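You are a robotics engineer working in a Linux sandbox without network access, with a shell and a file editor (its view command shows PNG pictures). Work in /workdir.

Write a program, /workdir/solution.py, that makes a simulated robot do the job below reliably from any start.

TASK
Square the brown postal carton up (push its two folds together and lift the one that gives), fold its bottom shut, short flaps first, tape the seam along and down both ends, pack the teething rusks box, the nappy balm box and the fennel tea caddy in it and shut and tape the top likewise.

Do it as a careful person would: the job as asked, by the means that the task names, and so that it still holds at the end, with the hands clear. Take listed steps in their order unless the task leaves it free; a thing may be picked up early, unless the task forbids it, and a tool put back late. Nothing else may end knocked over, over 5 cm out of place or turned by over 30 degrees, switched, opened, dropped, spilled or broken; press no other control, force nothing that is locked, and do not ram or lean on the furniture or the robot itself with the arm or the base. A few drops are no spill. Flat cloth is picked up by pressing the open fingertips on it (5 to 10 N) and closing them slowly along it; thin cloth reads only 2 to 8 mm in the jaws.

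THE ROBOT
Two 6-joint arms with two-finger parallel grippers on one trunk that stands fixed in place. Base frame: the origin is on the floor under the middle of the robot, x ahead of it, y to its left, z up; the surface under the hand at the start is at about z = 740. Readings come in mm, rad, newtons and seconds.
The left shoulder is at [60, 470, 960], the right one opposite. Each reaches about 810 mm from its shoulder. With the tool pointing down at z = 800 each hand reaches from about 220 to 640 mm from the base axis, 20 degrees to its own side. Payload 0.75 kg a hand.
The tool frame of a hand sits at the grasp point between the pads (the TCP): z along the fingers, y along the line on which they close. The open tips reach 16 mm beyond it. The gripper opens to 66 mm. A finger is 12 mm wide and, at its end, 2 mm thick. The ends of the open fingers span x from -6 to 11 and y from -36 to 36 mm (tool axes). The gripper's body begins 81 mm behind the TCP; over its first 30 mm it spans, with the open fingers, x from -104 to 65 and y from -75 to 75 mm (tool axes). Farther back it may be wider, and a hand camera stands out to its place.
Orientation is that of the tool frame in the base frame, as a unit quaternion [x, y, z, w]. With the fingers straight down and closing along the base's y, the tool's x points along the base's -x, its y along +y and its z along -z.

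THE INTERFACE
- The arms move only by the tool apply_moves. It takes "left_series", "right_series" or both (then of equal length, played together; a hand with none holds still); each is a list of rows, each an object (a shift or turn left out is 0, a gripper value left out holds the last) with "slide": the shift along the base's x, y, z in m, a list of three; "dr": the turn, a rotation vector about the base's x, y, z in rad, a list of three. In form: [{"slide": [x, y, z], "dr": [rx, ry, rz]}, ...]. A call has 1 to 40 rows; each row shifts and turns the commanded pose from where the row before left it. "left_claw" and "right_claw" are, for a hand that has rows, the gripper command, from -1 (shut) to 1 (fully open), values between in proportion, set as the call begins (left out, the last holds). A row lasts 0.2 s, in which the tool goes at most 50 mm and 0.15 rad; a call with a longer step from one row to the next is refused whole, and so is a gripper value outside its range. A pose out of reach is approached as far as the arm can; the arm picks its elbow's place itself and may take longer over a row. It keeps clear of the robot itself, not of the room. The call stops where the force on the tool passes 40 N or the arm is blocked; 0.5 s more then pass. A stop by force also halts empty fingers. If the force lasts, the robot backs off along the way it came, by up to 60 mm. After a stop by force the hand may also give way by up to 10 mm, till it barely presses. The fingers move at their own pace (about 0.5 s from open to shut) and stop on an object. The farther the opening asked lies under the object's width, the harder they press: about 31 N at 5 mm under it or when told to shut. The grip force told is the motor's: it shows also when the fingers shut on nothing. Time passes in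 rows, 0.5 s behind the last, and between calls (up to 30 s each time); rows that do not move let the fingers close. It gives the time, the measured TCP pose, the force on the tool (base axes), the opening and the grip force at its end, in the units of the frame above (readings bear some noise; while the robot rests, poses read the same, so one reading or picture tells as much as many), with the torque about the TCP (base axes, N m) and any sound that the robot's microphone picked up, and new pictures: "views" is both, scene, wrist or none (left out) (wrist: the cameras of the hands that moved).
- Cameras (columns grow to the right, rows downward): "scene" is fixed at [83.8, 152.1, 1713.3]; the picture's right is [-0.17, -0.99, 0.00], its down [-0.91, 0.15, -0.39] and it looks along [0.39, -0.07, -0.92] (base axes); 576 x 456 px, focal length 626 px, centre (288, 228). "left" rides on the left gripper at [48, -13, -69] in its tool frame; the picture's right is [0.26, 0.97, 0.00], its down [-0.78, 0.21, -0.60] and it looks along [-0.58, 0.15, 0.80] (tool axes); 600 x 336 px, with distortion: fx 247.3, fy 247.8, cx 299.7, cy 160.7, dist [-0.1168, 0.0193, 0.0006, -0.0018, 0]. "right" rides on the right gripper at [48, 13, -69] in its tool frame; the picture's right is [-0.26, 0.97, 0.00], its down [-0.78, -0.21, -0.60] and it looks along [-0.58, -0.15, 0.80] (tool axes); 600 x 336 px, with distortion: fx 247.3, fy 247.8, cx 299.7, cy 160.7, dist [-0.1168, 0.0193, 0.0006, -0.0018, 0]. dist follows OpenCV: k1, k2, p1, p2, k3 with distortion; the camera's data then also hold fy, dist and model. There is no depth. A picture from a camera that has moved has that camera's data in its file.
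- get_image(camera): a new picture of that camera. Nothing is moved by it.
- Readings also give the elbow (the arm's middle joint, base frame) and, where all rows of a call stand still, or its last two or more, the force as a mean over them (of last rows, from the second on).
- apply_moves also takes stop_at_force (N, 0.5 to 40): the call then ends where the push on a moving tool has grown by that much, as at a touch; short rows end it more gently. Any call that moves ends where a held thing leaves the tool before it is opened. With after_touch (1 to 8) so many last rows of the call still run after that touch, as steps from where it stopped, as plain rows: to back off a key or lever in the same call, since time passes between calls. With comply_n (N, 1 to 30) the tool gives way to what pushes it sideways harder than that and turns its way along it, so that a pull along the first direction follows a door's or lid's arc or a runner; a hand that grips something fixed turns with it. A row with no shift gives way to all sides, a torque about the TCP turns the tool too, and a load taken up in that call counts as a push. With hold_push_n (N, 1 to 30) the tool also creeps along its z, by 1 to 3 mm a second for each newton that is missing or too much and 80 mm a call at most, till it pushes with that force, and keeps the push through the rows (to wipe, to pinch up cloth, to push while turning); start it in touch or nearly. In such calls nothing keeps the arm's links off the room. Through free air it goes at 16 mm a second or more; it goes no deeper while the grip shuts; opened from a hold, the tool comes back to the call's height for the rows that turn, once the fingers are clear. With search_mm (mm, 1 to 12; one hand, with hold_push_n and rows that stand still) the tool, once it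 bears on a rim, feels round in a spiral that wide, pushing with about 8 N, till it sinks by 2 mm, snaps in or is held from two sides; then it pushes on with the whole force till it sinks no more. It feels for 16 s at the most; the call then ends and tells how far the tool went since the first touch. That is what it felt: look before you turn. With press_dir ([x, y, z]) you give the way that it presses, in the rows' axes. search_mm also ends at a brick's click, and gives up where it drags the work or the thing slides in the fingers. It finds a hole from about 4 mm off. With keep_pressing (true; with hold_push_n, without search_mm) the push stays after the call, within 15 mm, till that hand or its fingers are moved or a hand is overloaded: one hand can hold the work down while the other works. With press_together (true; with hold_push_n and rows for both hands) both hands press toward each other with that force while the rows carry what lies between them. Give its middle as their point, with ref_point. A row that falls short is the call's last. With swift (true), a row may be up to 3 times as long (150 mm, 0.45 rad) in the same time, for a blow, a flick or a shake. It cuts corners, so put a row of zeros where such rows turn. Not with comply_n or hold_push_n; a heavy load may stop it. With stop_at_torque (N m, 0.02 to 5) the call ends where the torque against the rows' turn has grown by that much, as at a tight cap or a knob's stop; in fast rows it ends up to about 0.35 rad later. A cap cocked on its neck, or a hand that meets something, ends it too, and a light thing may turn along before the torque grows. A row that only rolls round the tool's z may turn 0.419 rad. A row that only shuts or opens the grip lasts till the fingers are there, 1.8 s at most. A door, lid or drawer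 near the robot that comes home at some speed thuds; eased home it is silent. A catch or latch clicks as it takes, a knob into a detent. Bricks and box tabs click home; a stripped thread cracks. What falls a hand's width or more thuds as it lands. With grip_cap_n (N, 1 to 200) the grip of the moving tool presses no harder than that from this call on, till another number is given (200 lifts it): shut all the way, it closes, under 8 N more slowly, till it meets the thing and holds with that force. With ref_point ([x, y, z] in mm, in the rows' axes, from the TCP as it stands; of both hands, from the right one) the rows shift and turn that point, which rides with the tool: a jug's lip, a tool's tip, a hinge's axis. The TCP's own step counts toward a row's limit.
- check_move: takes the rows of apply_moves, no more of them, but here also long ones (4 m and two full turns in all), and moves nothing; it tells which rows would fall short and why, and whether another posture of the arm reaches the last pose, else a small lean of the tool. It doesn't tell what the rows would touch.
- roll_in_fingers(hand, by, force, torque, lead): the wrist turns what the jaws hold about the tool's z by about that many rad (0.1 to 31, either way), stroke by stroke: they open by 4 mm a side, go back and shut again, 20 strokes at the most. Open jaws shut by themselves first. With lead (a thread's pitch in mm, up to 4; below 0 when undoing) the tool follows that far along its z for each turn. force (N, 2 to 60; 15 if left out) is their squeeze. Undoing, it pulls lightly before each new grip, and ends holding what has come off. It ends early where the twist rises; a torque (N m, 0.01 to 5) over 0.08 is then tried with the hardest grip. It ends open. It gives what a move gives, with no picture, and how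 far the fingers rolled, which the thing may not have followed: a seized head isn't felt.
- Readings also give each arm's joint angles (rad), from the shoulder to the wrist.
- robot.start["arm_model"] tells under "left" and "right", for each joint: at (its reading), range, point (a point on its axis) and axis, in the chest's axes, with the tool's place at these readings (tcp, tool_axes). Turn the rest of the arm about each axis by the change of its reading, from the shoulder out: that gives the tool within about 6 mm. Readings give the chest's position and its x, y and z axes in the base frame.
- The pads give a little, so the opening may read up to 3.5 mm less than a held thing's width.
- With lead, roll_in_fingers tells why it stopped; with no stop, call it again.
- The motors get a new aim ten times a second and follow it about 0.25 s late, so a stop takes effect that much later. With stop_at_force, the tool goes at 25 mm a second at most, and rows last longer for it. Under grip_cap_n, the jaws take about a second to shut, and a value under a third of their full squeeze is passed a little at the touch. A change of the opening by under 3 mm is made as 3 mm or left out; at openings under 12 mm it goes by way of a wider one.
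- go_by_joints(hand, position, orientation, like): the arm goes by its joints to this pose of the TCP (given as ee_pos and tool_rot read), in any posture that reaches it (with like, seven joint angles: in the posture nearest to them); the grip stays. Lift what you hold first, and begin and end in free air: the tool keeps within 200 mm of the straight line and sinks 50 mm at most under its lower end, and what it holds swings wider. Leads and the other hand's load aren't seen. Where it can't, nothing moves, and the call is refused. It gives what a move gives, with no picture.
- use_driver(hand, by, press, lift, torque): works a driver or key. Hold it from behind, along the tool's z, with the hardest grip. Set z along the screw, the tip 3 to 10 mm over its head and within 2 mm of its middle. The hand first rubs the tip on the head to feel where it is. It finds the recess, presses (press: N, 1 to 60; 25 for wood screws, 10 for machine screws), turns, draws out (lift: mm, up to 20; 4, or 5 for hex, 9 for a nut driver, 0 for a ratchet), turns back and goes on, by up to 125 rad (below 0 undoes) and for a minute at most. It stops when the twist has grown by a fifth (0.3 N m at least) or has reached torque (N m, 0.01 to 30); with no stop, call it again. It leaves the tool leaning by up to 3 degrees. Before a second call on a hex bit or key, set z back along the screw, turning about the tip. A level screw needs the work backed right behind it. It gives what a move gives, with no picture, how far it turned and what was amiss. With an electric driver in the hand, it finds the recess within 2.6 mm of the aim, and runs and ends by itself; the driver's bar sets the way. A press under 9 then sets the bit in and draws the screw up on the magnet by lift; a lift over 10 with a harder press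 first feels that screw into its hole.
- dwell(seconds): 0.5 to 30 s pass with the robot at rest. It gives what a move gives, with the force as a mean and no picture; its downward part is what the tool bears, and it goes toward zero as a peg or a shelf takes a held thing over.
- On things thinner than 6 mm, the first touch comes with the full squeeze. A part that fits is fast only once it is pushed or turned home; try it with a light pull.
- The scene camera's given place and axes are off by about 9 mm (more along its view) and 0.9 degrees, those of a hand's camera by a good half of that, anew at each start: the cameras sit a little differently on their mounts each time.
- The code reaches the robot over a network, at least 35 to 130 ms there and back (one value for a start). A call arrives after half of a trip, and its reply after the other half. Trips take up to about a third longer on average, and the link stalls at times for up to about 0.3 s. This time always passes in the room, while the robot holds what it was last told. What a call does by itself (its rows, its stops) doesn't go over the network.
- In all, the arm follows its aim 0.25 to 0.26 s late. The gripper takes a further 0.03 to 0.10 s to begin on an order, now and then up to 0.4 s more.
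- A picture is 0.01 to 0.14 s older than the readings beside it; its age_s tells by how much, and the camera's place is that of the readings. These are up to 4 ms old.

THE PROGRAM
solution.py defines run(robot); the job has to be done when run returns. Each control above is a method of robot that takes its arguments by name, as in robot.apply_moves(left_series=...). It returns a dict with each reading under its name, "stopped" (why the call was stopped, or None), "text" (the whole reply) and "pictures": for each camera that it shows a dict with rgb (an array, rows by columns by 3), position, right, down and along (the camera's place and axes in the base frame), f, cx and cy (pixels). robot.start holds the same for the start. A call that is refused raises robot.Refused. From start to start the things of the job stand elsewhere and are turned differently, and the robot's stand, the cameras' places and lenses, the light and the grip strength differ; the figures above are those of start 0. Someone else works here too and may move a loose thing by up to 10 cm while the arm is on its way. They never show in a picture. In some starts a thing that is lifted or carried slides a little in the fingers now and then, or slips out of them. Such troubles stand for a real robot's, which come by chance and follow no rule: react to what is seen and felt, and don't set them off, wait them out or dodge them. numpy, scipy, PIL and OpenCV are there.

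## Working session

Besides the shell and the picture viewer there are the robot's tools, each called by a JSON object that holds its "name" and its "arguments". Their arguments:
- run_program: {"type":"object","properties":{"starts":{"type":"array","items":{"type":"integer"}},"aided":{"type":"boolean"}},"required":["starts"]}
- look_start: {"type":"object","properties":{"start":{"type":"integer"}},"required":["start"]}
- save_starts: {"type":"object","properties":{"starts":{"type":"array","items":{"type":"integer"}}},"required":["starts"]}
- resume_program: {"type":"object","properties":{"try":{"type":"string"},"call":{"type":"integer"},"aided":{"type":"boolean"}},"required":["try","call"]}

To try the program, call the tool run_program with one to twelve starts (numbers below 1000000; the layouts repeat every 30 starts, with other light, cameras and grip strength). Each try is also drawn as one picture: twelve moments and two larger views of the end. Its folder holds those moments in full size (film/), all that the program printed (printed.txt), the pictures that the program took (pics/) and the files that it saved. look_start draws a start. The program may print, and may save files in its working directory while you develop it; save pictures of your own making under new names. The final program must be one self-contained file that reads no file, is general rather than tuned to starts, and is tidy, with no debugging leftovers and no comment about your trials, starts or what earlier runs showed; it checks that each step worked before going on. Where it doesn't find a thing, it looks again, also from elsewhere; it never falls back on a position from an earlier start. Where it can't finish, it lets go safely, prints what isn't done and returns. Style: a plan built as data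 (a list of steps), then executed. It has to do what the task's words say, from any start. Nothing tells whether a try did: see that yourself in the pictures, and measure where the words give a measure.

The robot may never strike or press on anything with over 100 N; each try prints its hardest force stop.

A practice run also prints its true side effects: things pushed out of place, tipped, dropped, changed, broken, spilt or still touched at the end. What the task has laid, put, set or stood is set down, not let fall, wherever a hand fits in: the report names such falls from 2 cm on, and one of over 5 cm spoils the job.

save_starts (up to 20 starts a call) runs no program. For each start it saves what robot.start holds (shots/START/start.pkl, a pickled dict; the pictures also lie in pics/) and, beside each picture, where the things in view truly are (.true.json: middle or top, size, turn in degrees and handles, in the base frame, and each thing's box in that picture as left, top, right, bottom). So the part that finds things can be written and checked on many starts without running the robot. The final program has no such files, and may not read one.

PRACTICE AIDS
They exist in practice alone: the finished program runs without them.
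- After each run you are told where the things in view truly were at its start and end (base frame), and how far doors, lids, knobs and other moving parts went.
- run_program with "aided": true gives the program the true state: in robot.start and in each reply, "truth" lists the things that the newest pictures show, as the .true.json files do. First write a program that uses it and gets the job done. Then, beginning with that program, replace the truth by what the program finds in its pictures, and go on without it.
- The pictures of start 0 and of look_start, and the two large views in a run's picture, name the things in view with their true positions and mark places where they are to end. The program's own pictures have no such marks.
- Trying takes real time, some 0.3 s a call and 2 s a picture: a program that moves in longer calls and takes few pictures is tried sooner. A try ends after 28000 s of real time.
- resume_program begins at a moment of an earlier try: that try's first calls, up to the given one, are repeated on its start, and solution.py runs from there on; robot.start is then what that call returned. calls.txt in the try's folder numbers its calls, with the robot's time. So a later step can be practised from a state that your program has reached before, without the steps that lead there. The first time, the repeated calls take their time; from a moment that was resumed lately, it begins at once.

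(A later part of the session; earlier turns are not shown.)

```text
truly, at the start (base frame, mm): brown postal carton middle [410.0, 45.0, 742.0], turned -90.0 degrees; teething rusks box middle [520.0, 290.0, 779.0], turned -90.0 degrees; brown postal carton inside top [365.0, 45.0, 828.0], turned -90.0 degrees; nappy balm box middle [345.0, 290.0, 761.0], turned -86.0 degrees; fennel tea caddy middle [433.0, 290.0, 780.0], turned -90.0 degrees; brown postal carton back bottom flap middle [316.0, -125.0, 752.0], turned to 0.0 degrees (shut 90.0, open 0.0); brown postal carton back wall middle [410.0, -125.0, 752.0], turned to 178.0 degrees (shut 90.0, open 0.0); brown postal carton front bottom flap middle [316.0, 45.0, 742.0], turned to 0.0 degrees (shut 90.0, open 0.0); brown postal carton left bottom flap middle [320.0, 80.0, 749.0], turned to 0.0 degrees (shut 90.0, open 0.0); brown postal carton left wall middle [410.0, 80.0, 749.0], turned to 2.0 degrees (shut 90.0, open 0.0); brown postal carton back top flap middle [504.0, -125.0, 752.0], turned to 0.0 degrees (shut 90.0, open 0.0); brown postal carton front top flap middle [504.0, 45.0, 742.0], turned to 0.0 degrees (shut 90.0, open 0.0); brown postal carton left top flap middle [500.0, 80.0, 749.0], turned to 0.0 degrees (shut 90.0, open 0.0); cream goods tray middle [435.0, 290.0, 747.0], turned -90.0 degrees; red tape gun middle [435.0, -385.0, 769.0], turned 10.0 degrees
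truly, at the end (base frame, mm): brown postal carton middle [362.0, 17.0, 792.0], turned 12.0 degrees; red tape gun middle [438.0, -384.0, 769.0], turned 10.0 degrees; cream goods tray middle [435.0, 290.0, 747.0], turned -90.0 degrees; brown postal carton back wall middle [405.0, -151.0, 792.0], turned to 92.2 degrees (shut 90.0, open 0.0); brown postal carton back top flap middle [396.0, -109.0, 843.0], turned to 89.9 degrees (shut 90.0, open 0.0); brown postal carton left top flap middle [306.0, -83.0, 839.0], turned to 90.0 degrees (shut 90.0, open 0.0); brown postal carton left wall middle [264.0, -93.0, 792.0], turned to 87.8 degrees (shut 90.0, open 0.0); brown postal carton front top flap middle [371.0, -25.0, 843.0], turned to 90.3 degrees (shut 90.0, open 0.0); brown postal carton right top flap middle [461.0, -52.0, 834.0], turned to 96.3 degrees (shut 90.0, open 0.0); brown postal carton right wall middle [503.0, -41.0, 792.0], turned to 87.8 degrees (shut 90.0, open 0.0)
truly, parts that move: brown postal carton back bottom flap turns from 90 (shut) to 0 (open) degrees: 0 at the start, -33 to 90.4 on the way, 90.1 at the end; brown postal carton back wall turns from 90 (shut) to 0 (open) degrees: 178 at the start, 45 to 178 on the way, 92.2 at the end; brown postal carton front bottom flap turns from 90 (shut) to 0 (open) degrees: 0 at the start, -32.3 to 90.4 on the way, 90.1 at the end; brown postal carton left bottom flap turns from 90 (shut) to 0 (open) degrees: 0 at the start, -1 to 156.4 on the way, 89.8 at the end; brown postal carton left wall turns from 90 (shut) to 0 (open) degrees: 2 at the start, 2 to 135 on the way, 87.8 at the end; brown postal carton back top flap turns from 90 (shut) to 0 (open) degrees: 0 at the start, -51.3 to 90.4 on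 the way, 89.9 at the end; brown postal carton front top flap turns from 90 (shut) to 0 (open) degrees: 0 at the start, -55.9 to 90.3 on the way, 90.3 at the end; brown postal carton left top flap turns from 90 (shut) to 0 (open) degrees: 0 at the start, 0 to 91.9 on the way, 90 at the end
The carton is packed and taped.

start 89: the program ran to its end; ended at 1074 s after 561 calls; force stops 0; side effects: none; picture: runs/091_start89/film.png
truly, at the start (base frame, mm): brown postal carton middle [410.0, 45.0, 742.0], turned -90.0 degrees; teething rusks box middle [520.0, 290.0, 779.0], turned -90.0 degrees; brown postal carton inside top [365.0, 45.0, 828.0], turned -90.0 degrees; nappy balm box middle [345.0, 290.0, 761.0], turned -86.0 degrees; fennel tea caddy middle [433.0, 290.0, 780.0], turned -90.0 degrees; brown postal carton back bottom flap middle [316.0, -125.0, 752.0], turned to 0.0 degrees (shut 90.0, open 0.0); brown postal carton back wall middle [410.0, -125.0, 752.0], turned to 178.0 degrees (shut 90.0, open 0.0); brown postal carton front bottom flap middle [316.0, 45.0, 742.0], turned to 0.0 degrees (shut 90.0, open 0.0); brown postal carton left bottom flap middle [320.0, 80.0, 749.0], turned to 0.0 degrees (shut 90.0, open 0.0); brown postal carton left wall middle [410.0, 80.0, 749.0], turned to 2.0 degrees (shut 90.0, open 0.0); brown postal carton back top flap middle [504.0, -125.0, 752.0], turned to 0.0 degrees (shut 90.0, open 0.0); brown postal carton front top flap middle [504.0, 45.0, 742.0], turned to 0.0 degrees (shut 90.0, open 0.0); brown postal carton left top flap middle [500.0, 80.0, 749.0], turned to 0.0 degrees (shut 90.0, open 0.0); cream goods tray middle [435.0, 290.0, 747.0], turned -90.0 degrees; red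 tape gun middle [435.0, -385.0, 769.0], turned 10.0 degrees
truly, at the end (base frame, mm): brown postal carton middle [361.0, 15.0, 792.0], turned 13.0 degrees; red tape gun middle [441.0, -384.0, 769.0], turned 9.0 degrees; cream goods tray middle [435.0, 290.0, 747.0], turned -90.0 degrees; brown postal carton back wall middle [407.0, -153.0, 792.0], turned to 92.3 degrees (shut 90.0, open 0.0); brown postal carton back top flap middle [397.0, -111.0, 843.0], turned to 89.9 degrees (shut 90.0, open 0.0); brown postal carton left top flap middle [307.0, -85.0, 839.0], turned to 90.0 degrees (shut 90.0, open 0.0); brown postal carton left wall middle [265.0, -97.0, 792.0], turned to 87.7 degrees (shut 90.0, open 0.0); brown postal carton front top flap middle [371.0, -27.0, 843.0], turned to 90.3 degrees (shut 90.0, open 0.0); brown postal carton right top flap middle [461.0, -52.0, 834.0], turned to 96.4 degrees (shut 90.0, open 0.0); brown postal carton right wall middle [503.0, -41.0, 792.0], turned to 87.7 degrees (shut 90.0, open 0.0)
truly, parts that move: brown postal carton back bottom flap turns from 90 (shut) to 0 (open) degrees: 0 at the start, -32.7 to 90.5 on the way, 90 at the end; brown postal carton back wall turns from 90 (shut) to 0 (open) degrees: 178 at the start, 48.7 to 178 on the way, 92.3 at the end; brown postal carton front bottom flap turns from 90 (shut) to 0 (open) degrees: 0 at the start, -33.1 to 90.4 on the way, 90.1 at the end; brown postal carton left bottom flap turns from 90 (shut) to 0 (open) degrees: 0 at the start, -1.2 to 156.6 on the way, 89.8 at the end; brown postal carton left wall turns from 90 (shut) to 0 (open) degrees: 2 at the start, 2 to 131.3 on the way, 87.7 at the end; brown postal carton back top flap turns from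 90 (shut) to 0 (open) degrees: 0 at the start, -51.1 to 90.4 on the way, 89.9 at the end; brown postal carton front top flap turns from 90 (shut) to 0 (open) degrees: 0 at the start, -51.8 to 90.3 on the way, 90.3 at the end; brown postal carton left top flap turns from 90 (shut) to 0 (open) degrees: 0 at the start, -0.6 to 93.5 on the way, 90 at the end
The carton is packed and taped.

start 90: the program ran to its end; ended at 1287 s after 638 calls; force stops 3, the hardest at 40 N; side effects: none; picture: runs/091_start90/film.png
truly, at the start (base frame, mm): brown postal carton middle [447.0, 34.0, 742.0], turned -96.0 degrees; teething rusks box middle [491.0, 326.0, 779.0], turned -80.0 degrees; brown postal carton inside top [403.0, 39.0, 828.0], turned -96.0 degrees; nappy balm box middle [319.0, 297.0, 761.0], turned -76.0 degrees; fennel tea caddy middle [405.0, 312.0, 780.0], turned -80.0 degrees; brown postal carton back bottom flap middle [337.0, -125.0, 752.0], turned to 0.0 degrees (shut 90.0, open 0.0); brown postal carton back wall middle [430.0, -135.0, 752.0], turned to 178.0 degrees (shut 90.0, open 0.0); brown postal carton front bottom flap middle [354.0, 44.0, 742.0], turned to 0.0 degrees (shut 90.0, open 0.0); brown postal carton left bottom flap middle [361.0, 78.0, 749.0], turned to 0.0 degrees (shut 90.0, open 0.0); brown postal carton left wall middle [451.0, 69.0, 749.0], turned to 2.0 degrees (shut 90.0, open 0.0); brown postal carton back top flap middle [524.0, -144.0, 752.0], turned to 0.0 degrees (shut 90.0, open 0.0); brown postal carton front top flap middle [541.0, 25.0, 742.0], turned to 0.0 degrees (shut 90.0, open 0.0); brown postal carton left top flap middle [540.0, 61.0, 749.0], turned to 0.0 degrees (shut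 90.0, open 0.0); cream goods tray middle [407.0, 312.0, 747.0], turned -80.0 degrees; red tape gun middle [412.0, -336.0, 769.0], turned 5.0 degrees; postal carton leaflet middle [751.0, 47.0, 873.0], turned -89.0 degrees
truly, at the end (base frame, mm): brown postal carton middle [314.0, 56.0, 792.0], turned 37.0 degrees; teething rusks box middle [343.0, -69.0, 782.0], turned -54.0 degrees; brown postal carton inside top [365.0, -14.0, 748.0], turned 37.0 degrees; nappy balm box middle [400.0, -4.0, 764.0], turned 38.0 degrees; fennel tea caddy middle [347.0, 24.0, 771.0], turned -44.0 degrees; brown postal carton front top flap middle [311.0, 60.0, 886.0], turned to -6.8 degrees (shut 90.0, open 0.0); brown postal carton right top flap middle [431.0, 34.0, 847.0], turned to 79.8 degrees (shut 90.0, open 0.0); brown postal carton back top flap middle [421.0, -83.0, 886.0], turned to -2.2 degrees (shut 90.0, open 0.0); brown postal carton left top flap middle [297.0, -64.0, 864.0], turned to 55.5 degrees (shut 90.0, open 0.0); brown postal carton right wall middle [465.0, 60.0, 792.0], turned to 88.8 degrees (shut 90.0, open 0.0); cream goods tray middle [407.0, 312.0, 747.0], turned -80.0 degrees; brown postal carton back wall middle [420.0, -81.0, 792.0], turned to 91.2 degrees (shut 90.0, open 0.0); brown postal carton left wall middle [269.0, -85.0, 792.0], turned to 88.8 degrees (shut 90.0, open 0.0); brown postal carton right bottom flap middle [430.0, 34.0, 745.0], turned to 89.7 degrees (shut 90.0, open 0.0); red tape gun middle [593.0, -297.0, 769.0], turned -172.0 degrees; brown postal carton left bottom flap middle [303.0, -59.0, 745.0], turned to 89.7 degrees (shut 90.0, open 0.0)
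truly, parts that move: brown postal carton back bottom flap turns from 90 (shut) to 0 (open) degrees: 0 at the start, -32.7 to 90.5 on the way, 90 at the end; brown postal carton back wall turns from 90 (shut) to 0 (open) degrees: 178 at the start, 45 to 178 on the way, 91.2 at the end; brown postal carton front bottom flap turns from 90 (shut) to 0 (open) degrees: 0 at the start, -33 to 90.5 on the way, 90 at the end; brown postal carton left bottom flap turns from 90 (shut) to 0 (open) degrees: 0 at the start, -0.9 to 158 on the way, 89.7 at the end; brown postal carton left wall turns from 90 (shut) to 0 (open) degrees: 2 at the start, 2 to 135 on the way, 88.8 at the end; brown postal carton back top flap turns from 90 (shut) to 0 (open) degrees: 0 at the start, -51.1 to 0.9 on the way, -2.2 at the end; brown postal carton front top flap turns from 90 (shut) to 0 (open) degrees: 0 at the start, -50.9 to 2.2 on the way, -6.8 at the end; brown postal carton left top flap turns from 90 (shut) to 0 (open) degrees: 0 at the start, 0 to 93.8 on the way, 55.5 at the end
Trying to pack the nappy balm box: stopped in row 6 (left hand): the held thing left the tool; the commanded pose is now the measured one.
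Trying to tape the top: the right hand can't reach [ 543. -108. 1068.].
Trying to fold the long top flaps: stopped in row 9 (left hand): the force on the tool passed its limit at 40 N (the readings are from after the stop); the commanded pose is now the measured one.
Trying to fold the long top flaps: stopped in row 8 (left hand): the force on the tool passed its limit at 40 N (the readings are from after the stop); the commanded pose is now the measured one.
Trying to fold the long top flaps: stopped in row 8 (left hand): the force on the tool passed its limit at 40 N (the readings are from after the stop); the commanded pose is now the measured one.
Not done: tape the top; take the hands away
```

```bash
cd /workdir; ls runs | tail -20; cat runs/091_start90/log.txt | cut -c1-260 | tail -120
```

```text
089_start66
089_start67
090_start61
090_start63
090_start68
090_start69
090_start70
090_start71
091_start72
091_start73
091_start74
091_start75
091_start76
091_start77
091_start78
091_start79
091_start87
091_start88
091_start89
091_start90
190 T [132 20 66] > [140 4 20] p65 e [-2 -1 -1] M0.2 w22 D529
194 T [108 20 66] > [114 1 20] p66 e [0 -1 -2] M0.2 w22 D510
198 T [102 11 66] (-1.5, -8) > [100 1 9] p65 e [1 1 0] M-0.7 w22 D502 rip
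202 T [78 11 66] (-1.5, -8) > [77 -4 10] p65 e [-1 2 -1] M-0.5 w22 D482 rip
209 T [48 11 66] (-1.5, -8) > [48 -4 10] p65 e [-1 1 -2] M-0.5 w22 D457 rip
213 T [18 11 66] (-1.5, -8) > [16 -3 10] p66 e [1 3 -2] M-0.5 w22 D432 rip
217 T [-12 11 66] (-1.5, -8) > [-14 -1 10] p66 e [0 0 -2] M-0.4 w22 D409 rip
221 T [-42 11 66] (-1.5, -8) > [-44 -1 10] p65 e [-1 2 -2] M-0.5 w22 D385 rip, rip
225 T [-72 11 66] (-1.5, -8) > [-72 -1 10] p65 e [-1 1 -1] M-0.4 w22 D364 rip
229 T [-102 11 66] (-1.5, -8) > [-106 1 10] p66 e [-2 1 0] M-0.4 w22 D342 rip
233 T [-109 11 66] (-1.5, -8) > [-113 0 10] p66 e [-1 2 1] M-0.6 w22 D336
238 T [-143 8 28] > [-145 0 10] p28 e [0 0 1] M0.2 w22 D192
242 T [-142 -11 28] > [-144 1 -11] p28 e [2 1 2] M0.3 w22 D180
246 T [-135 -11 28] (6, 0) > [-136 -4 -15] p29 e [2 1 6] M0.8 w23 D178 rip
250 T [-135 -25 28] (7, -1) > [-135 -8 -33] p30 e [2 2 4] M0.8 w23 D172 rip
254 T [-135 -39 28] (7, -1) > [-136 -5 -47] p30 e [3 1 5] M0.8 w23 D166 rip
258 T [-157 6 38] > [-176 4 -9] p44 e [3 1 5] M0.3 w23 D217
259 HEARD snap
262 T [-165 60 45] > [-188 1 47] p52 e [4 1 5] M0.3 w23 D273 snap
266 T [-100 85 60] (0, 0) > [-117 -195 80] p64 e [0 0 3] M0.1 w22 D348
273 carton 1 inverted [382 -69 11 92 90 90 96 97] err [-1.2 -2.8 0.1] [0 -5 -4 -4 -6] 0.3s
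274 COLOUR tape [49 49 47 49 47 48 48 47 49 48 48 47 49 48 47 47 47 46 47 45 46 45 47]
===== 10 tip_over call 274 t530
280 carton 3 inverted [382 -69 11 92 90 90 96 97] err [-1.8 -1.4 0.1] [0 -9 -9 -4 -6] 0.9s
287 carton 1 on end [414 -18 0 88 0 0 0 0] err [-0.8 -4.4 -0.1] [0 -3 2 0 -3] 0.3s
===== 11 set_upright call 287 t562
294 carton 3 on end [414 -18 0 88 0 0 0 0] err [2.4 -5. -0.1] [1 -1 1 -1 -2] 0.9s
305 carton 1 upright [375 48 -1 88 -24 -24 0 0] err [-1. -3.2 0.2] [0 1 1 1 0] 0.3s
===== 12 pack call 305 t602
308 teething [491 326 -80] err [-0.4 1.1 -0.2]
310 teething [491 326 -80] err [0.3 1. 0.1]
312 teething [491 326 -80] err [0.9 1. -0.2]
319 carton 1 upright [375 48 -1 88 -24 -24 0 0] err [-0.8 -3.5 0.1] [0 0 1 1 0] 0.3s
326 COLOUR kraft median 0.00 29 of 47
===== 13 pack call 327 t643
330 nappy ba [319 297 -76] err [0.9 0.2 -0.4]
332 nappy ba [319 297 -76] err [1.5 -0.3 -0.2]
334 nappy ba [348 289 -76] err [-2.1 13.5 -0.4]
338 nappy ba [348 289 -76] err [0.3 0.1 0.2]
340 nappy ba [348 289 -76] err [1.2 -1. -0.1]
342 nappy ba [348 289 -76] err [1.7 -1.9 -0. ]
348 STOP stopped in row 6 (left hand): the held thing left the tool; the commanded pose is now the
TROUBLE stopped in row 6 (left hand): the held thing left the tool; the commanded pose is now the measured one
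356 carton 3 upright [372 49 -1 88 -24 -24 0 0] err [-1.3 -0.2 0.1] [0 0 0 1 0] 4.5s
359 carton 3 upright [372 49 -1 88 -24 -24 0 0] err [-0.5 -0.1 0.1] [0 0 0 0 1] 3.7s
362 carton 3 upright [372 49 -1 88 -24 -24 0 0] err [-0. 0. 0.] [0 1 0 0 1] 3.7s
365 carton 3 upright [372 49 -1 88 -24 -24 0 0] err [0.3 0. -0. ] [0 0 0 0 1] 3.7s
368 carton 3 upright [372 49 -1 88 -24 -24 0 0] err [0.5 0.1 -0. ] [0 0 0 0 1] 3.7s
===== 13 pack call 368 t692
371 nappy ba [337 345 -83] err [2.7 -0.8 -1.6]
373 nappy ba [337 345 -83] err [1.8 -3.4 0.5]
375 nappy ba [337 345 -83] err [1.9 -4.3 0.3]
382 carton 1 upright [372 49 -1 88 -24 -24 0 0] err [0.4 0.2 -0.1] [0 1 0 0 -1] 0.3s
389 COLOUR kraft median 0.30 64 of 64
===== 14 pack call 390 t758
393 fennel t [423 312 -90] err [0.9 -1.1 0. ]
395 fennel t [423 312 -90] err [1.3 -0.2 0. ]
397 fennel t [423 312 -90] err [0.8 0.4 0. ]
404 carton 1 upright [324 54 0 88 -24 -24 0 0] err [2.9 -0.2 -0.2] [0 1 -1 -3 1] 0.3s
411 COLOUR kraft median 0.00 64 of 64
===== 15 slide call 412 t796
418 carton 3 upright [323 50 0 88 -24 -24 0 0] err [-0.2 -1.3 0.2] [0 0 0 -2 -1] 0.9s
424 carton 1 upright [358 -56 -25 88 -24 -24 0 0] err [-0.3 -0.9 0.1] [0 1 -1 -3 0] 0.3s
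===== 16 fold_top_short_flaps call 424 t816
429 carton 3 upright [358 -56 -25 88 -24 -24 0 0] err [1.3 -2.1 0.1] [0 1 -1 -4 0] 0.8s
438 carton 3 upright [366 -54 -25 88 -24 -24 54 80] err [0.3 -1.7 -0.1] [0 1 -1 0 18] 0.8s
===== 17 slide call 438 t859
444 carton 3 upright [366 -54 -25 88 -24 -24 54 80] err [-0.6 -0.5 -0.1] [0 0 0 1 23] 0.8s
450 carton 1 upright [386 -69 13 88 -23 -24 54 80] err [-0.8 -0.6 -0.1] [-1 0 1 0 20] 0.3s
===== 18 fold_top_long_flaps call 450 t882
455 carton 3 upright [386 -69 13 88 -23 -24 54 80] err [0.2 0.2 0.1] [0 0 -1 0 16] 0.8s
===== 19 hold_shut call 463 t919
473 carton 1 upright [379 -7 32 88 -7 -5 92 80] err [28.9 -40.8 0. ] [1 92 93 0 12] 0.3s
===== 20 tape_seam call 473 t948
476 tape gun [419 -336 6] err [1.7 0.6 -0.1]
478 tape gun [419 -336 6] err [1.4 -0.8 -0.4]
480 tape gun [419 -336 6] err [1.4 -1. -0.2]
TROUBLE the right hand can't reach [543. -108. 1068.]
!! joints right [484 -3 1088] [30 57 24 79 87 65] [30 61 16 79 88 70]
!! joints right [484 -3 1088] [30 57 24 79 87 65] [30 61 16 79 88 70]
!! joints right [484 -3 1088] [30 57 24 79 87 65] [30 61 16 79 88 70]
493 carton 3 upright [379 -7 32 88 -7 -5 55 80] err [0.4 -0.9 0.2] [0 -1 0 39 0] 4.8s
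496 carton 3 upright [379 -7 32 88 -7 -5 55 80] err [1. -1. 0.2] [0 -1 0 38 -1] 3.9s
499 carton 3 upright [379 -7 32 88 -7 -5 55 80] err [1.4 -1.1 0.2] [0 -1 0 40 -1] 3.8s
502 carton 3 upright [379 -7 32 88 -7 -5 55 80] err [2.2 -0.9 0.3] [0 -1 0 0 -1] 3.9s
505 carton 3 upright [379 -7 32 88 -7 -5 55 80] err [2.6 -1. 0.3] [0 -1 0 0 -1] 3.9s
511 carton 3 upright [379 -7 32 88 -7 -5 55 80] err [2.9 -1.7 0.1] [0 -1 -1 -1 -1] 0.9s
517 carton 1 upright [383 -67 13 88 -7 -6 55 80] err [1.9 -2.6 -0.2] [-1 -1 0 -3 -1] 0.3s
===== 18 fold_top_long_flaps call 517 t1028
522 carton 3 upright [383 -67 13 88 -7 -6 55 80] err [1.2 -1.3 0. ] [0 0 0 -3 -2] 0.9s
529 STOP stopped in row 9 (left hand): the force on the tool passed its limit at 40 N (the readings
TROUBLE stopped in row 9 (left hand): the force on the tool passed its limit at 40 N (the readings are from after the stop); the commanded pose is now the measured one
537 carton 3 upright [380 -18 34 88 -7 -4 55 80] err [2. -0.9 0. ] [0 -1 0 0 -1] 12.5s
540 carton 3 upright [380 -18 34 88 -7 -4 55 80] err [2.5 -0.8 0. ] [0 -1 0 0 -1] 4.2s
543 carton 3 upright [380 -18 34 88 -7 -4 55 80] err [3.1 -0.7 0. ] [0 -1 0 0 -1] 4.0s
546 carton 3 upright [380 -18 34 88 -7 -4 55 80] err [3.5 -0.7 0. ] [0 -1 0 -1 -1] 4.3s
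549 carton 3 upright [380 -18 34 88 -7 -4 55 80] err [4. -0.5 0.1] [0 -1 0 -1 -1] 4.2s
555 carton 3 upright [380 -18 34 88 -7 -4 55 80] err [3.7 -1.4 -0.2] [0 -1 0 -2 -1] 1.0s
561 carton 1 upright [382 -68 13 88 -7 -5 55 80] err [3. -2.6 -0.2] [-1 -1 0 -2 -1] 0.3s
===== 18 fold_top_long_flaps call 561 t1123
566 carton 3 upright [382 -68 13 88 -7 -5 55 80] err [2. -1.5 -0.1] [0 0 0 -3 -2] 0.9s
573 STOP stopped in row 8 (left hand): the force on the tool passed its limit at 40 N (the readings
TROUBLE stopped in row 8 (left hand): the force on the tool passed its limit at 40 N (the readings are from after the stop); the commanded pose is now the measured one
581 carton 3 upright [378 -20 34 89 -7 -3 55 80] err [2.5 -1.2 0.2] [0 -1 0 0 -1] 11.7s
584 carton 3 upright [378 -20 34 89 -7 -3 55 80] err [2.9 -1.1 0.1] [0 -1 0 0 -1] 3.7s
587 carton 3 upright [378 -20 34 89 -7 -3 55 80] err [3.3 -1. 0.2] [0 -1 0 0 -1] 3.6s
590 carton 3 upright [378 -20 34 89 -7 -3 55 80] err [3.7 -1. 0.2] [0 -1 0 0 -1] 3.6s
593 carton 3 upright [378 -20 34 89 -7 -3 55 80] err [4.1 -0.9 0.1] [0 -1 0 0 -1] 3.6s
599 carton 3 upright [378 -20 34 89 -7 -3 55 80] err [3.9 -1.5 -0. ] [0 -1 0 -2 -1] 0.8s
605 carton 1 upright [381 -68 13 89 -8 -4 55 80] err [3.6 -2.4 -0.2] [-1 -2 1 -2 -1] 0.3s
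===== 18 fold_top_long_flaps call 605 t1217
610 carton 3 upright [381 -68 13 89 -8 -4 55 80] err [2.8 -1.4 0. ] [0 -1 0 0 -2] 0.8s
617 STOP stopped in row 8 (left hand): the force on the tool passed its limit at 40 N (the readings
TROUBLE stopped in row 8 (left hand): the force on the tool passed its limit at 40 N (the readings are from after the stop); the commanded pose is now the measured one
626 carton 3 upright [367 -13 37 89 -7 -2 56 80] err [2.9 -1.2 0.2] [0 -2 0 0 -1] 10.1s
629 carton 3 upright [367 -13 37 89 -7 -2 56 80] err [2.8 -1.1 0.3] [0 -1 0 0 -1] 3.6s
632 carton 3 upright [367 -13 37 89 -7 -2 56 80] err [2.8 -1.2 0.3] [0 -1 0 0 -1] 3.7s
635 carton 3 upright [367 -13 37 89 -7 -2 56 80] err [2.8 -1.2 0.3] [0 -1 0 0 -1] 3.8s
638 carton 3 upright [367 -13 37 89 -7 -2 56 80] err [2.7 -1.2 0.3] [0 -1 0 0 -1] 3.6s
===== END
```

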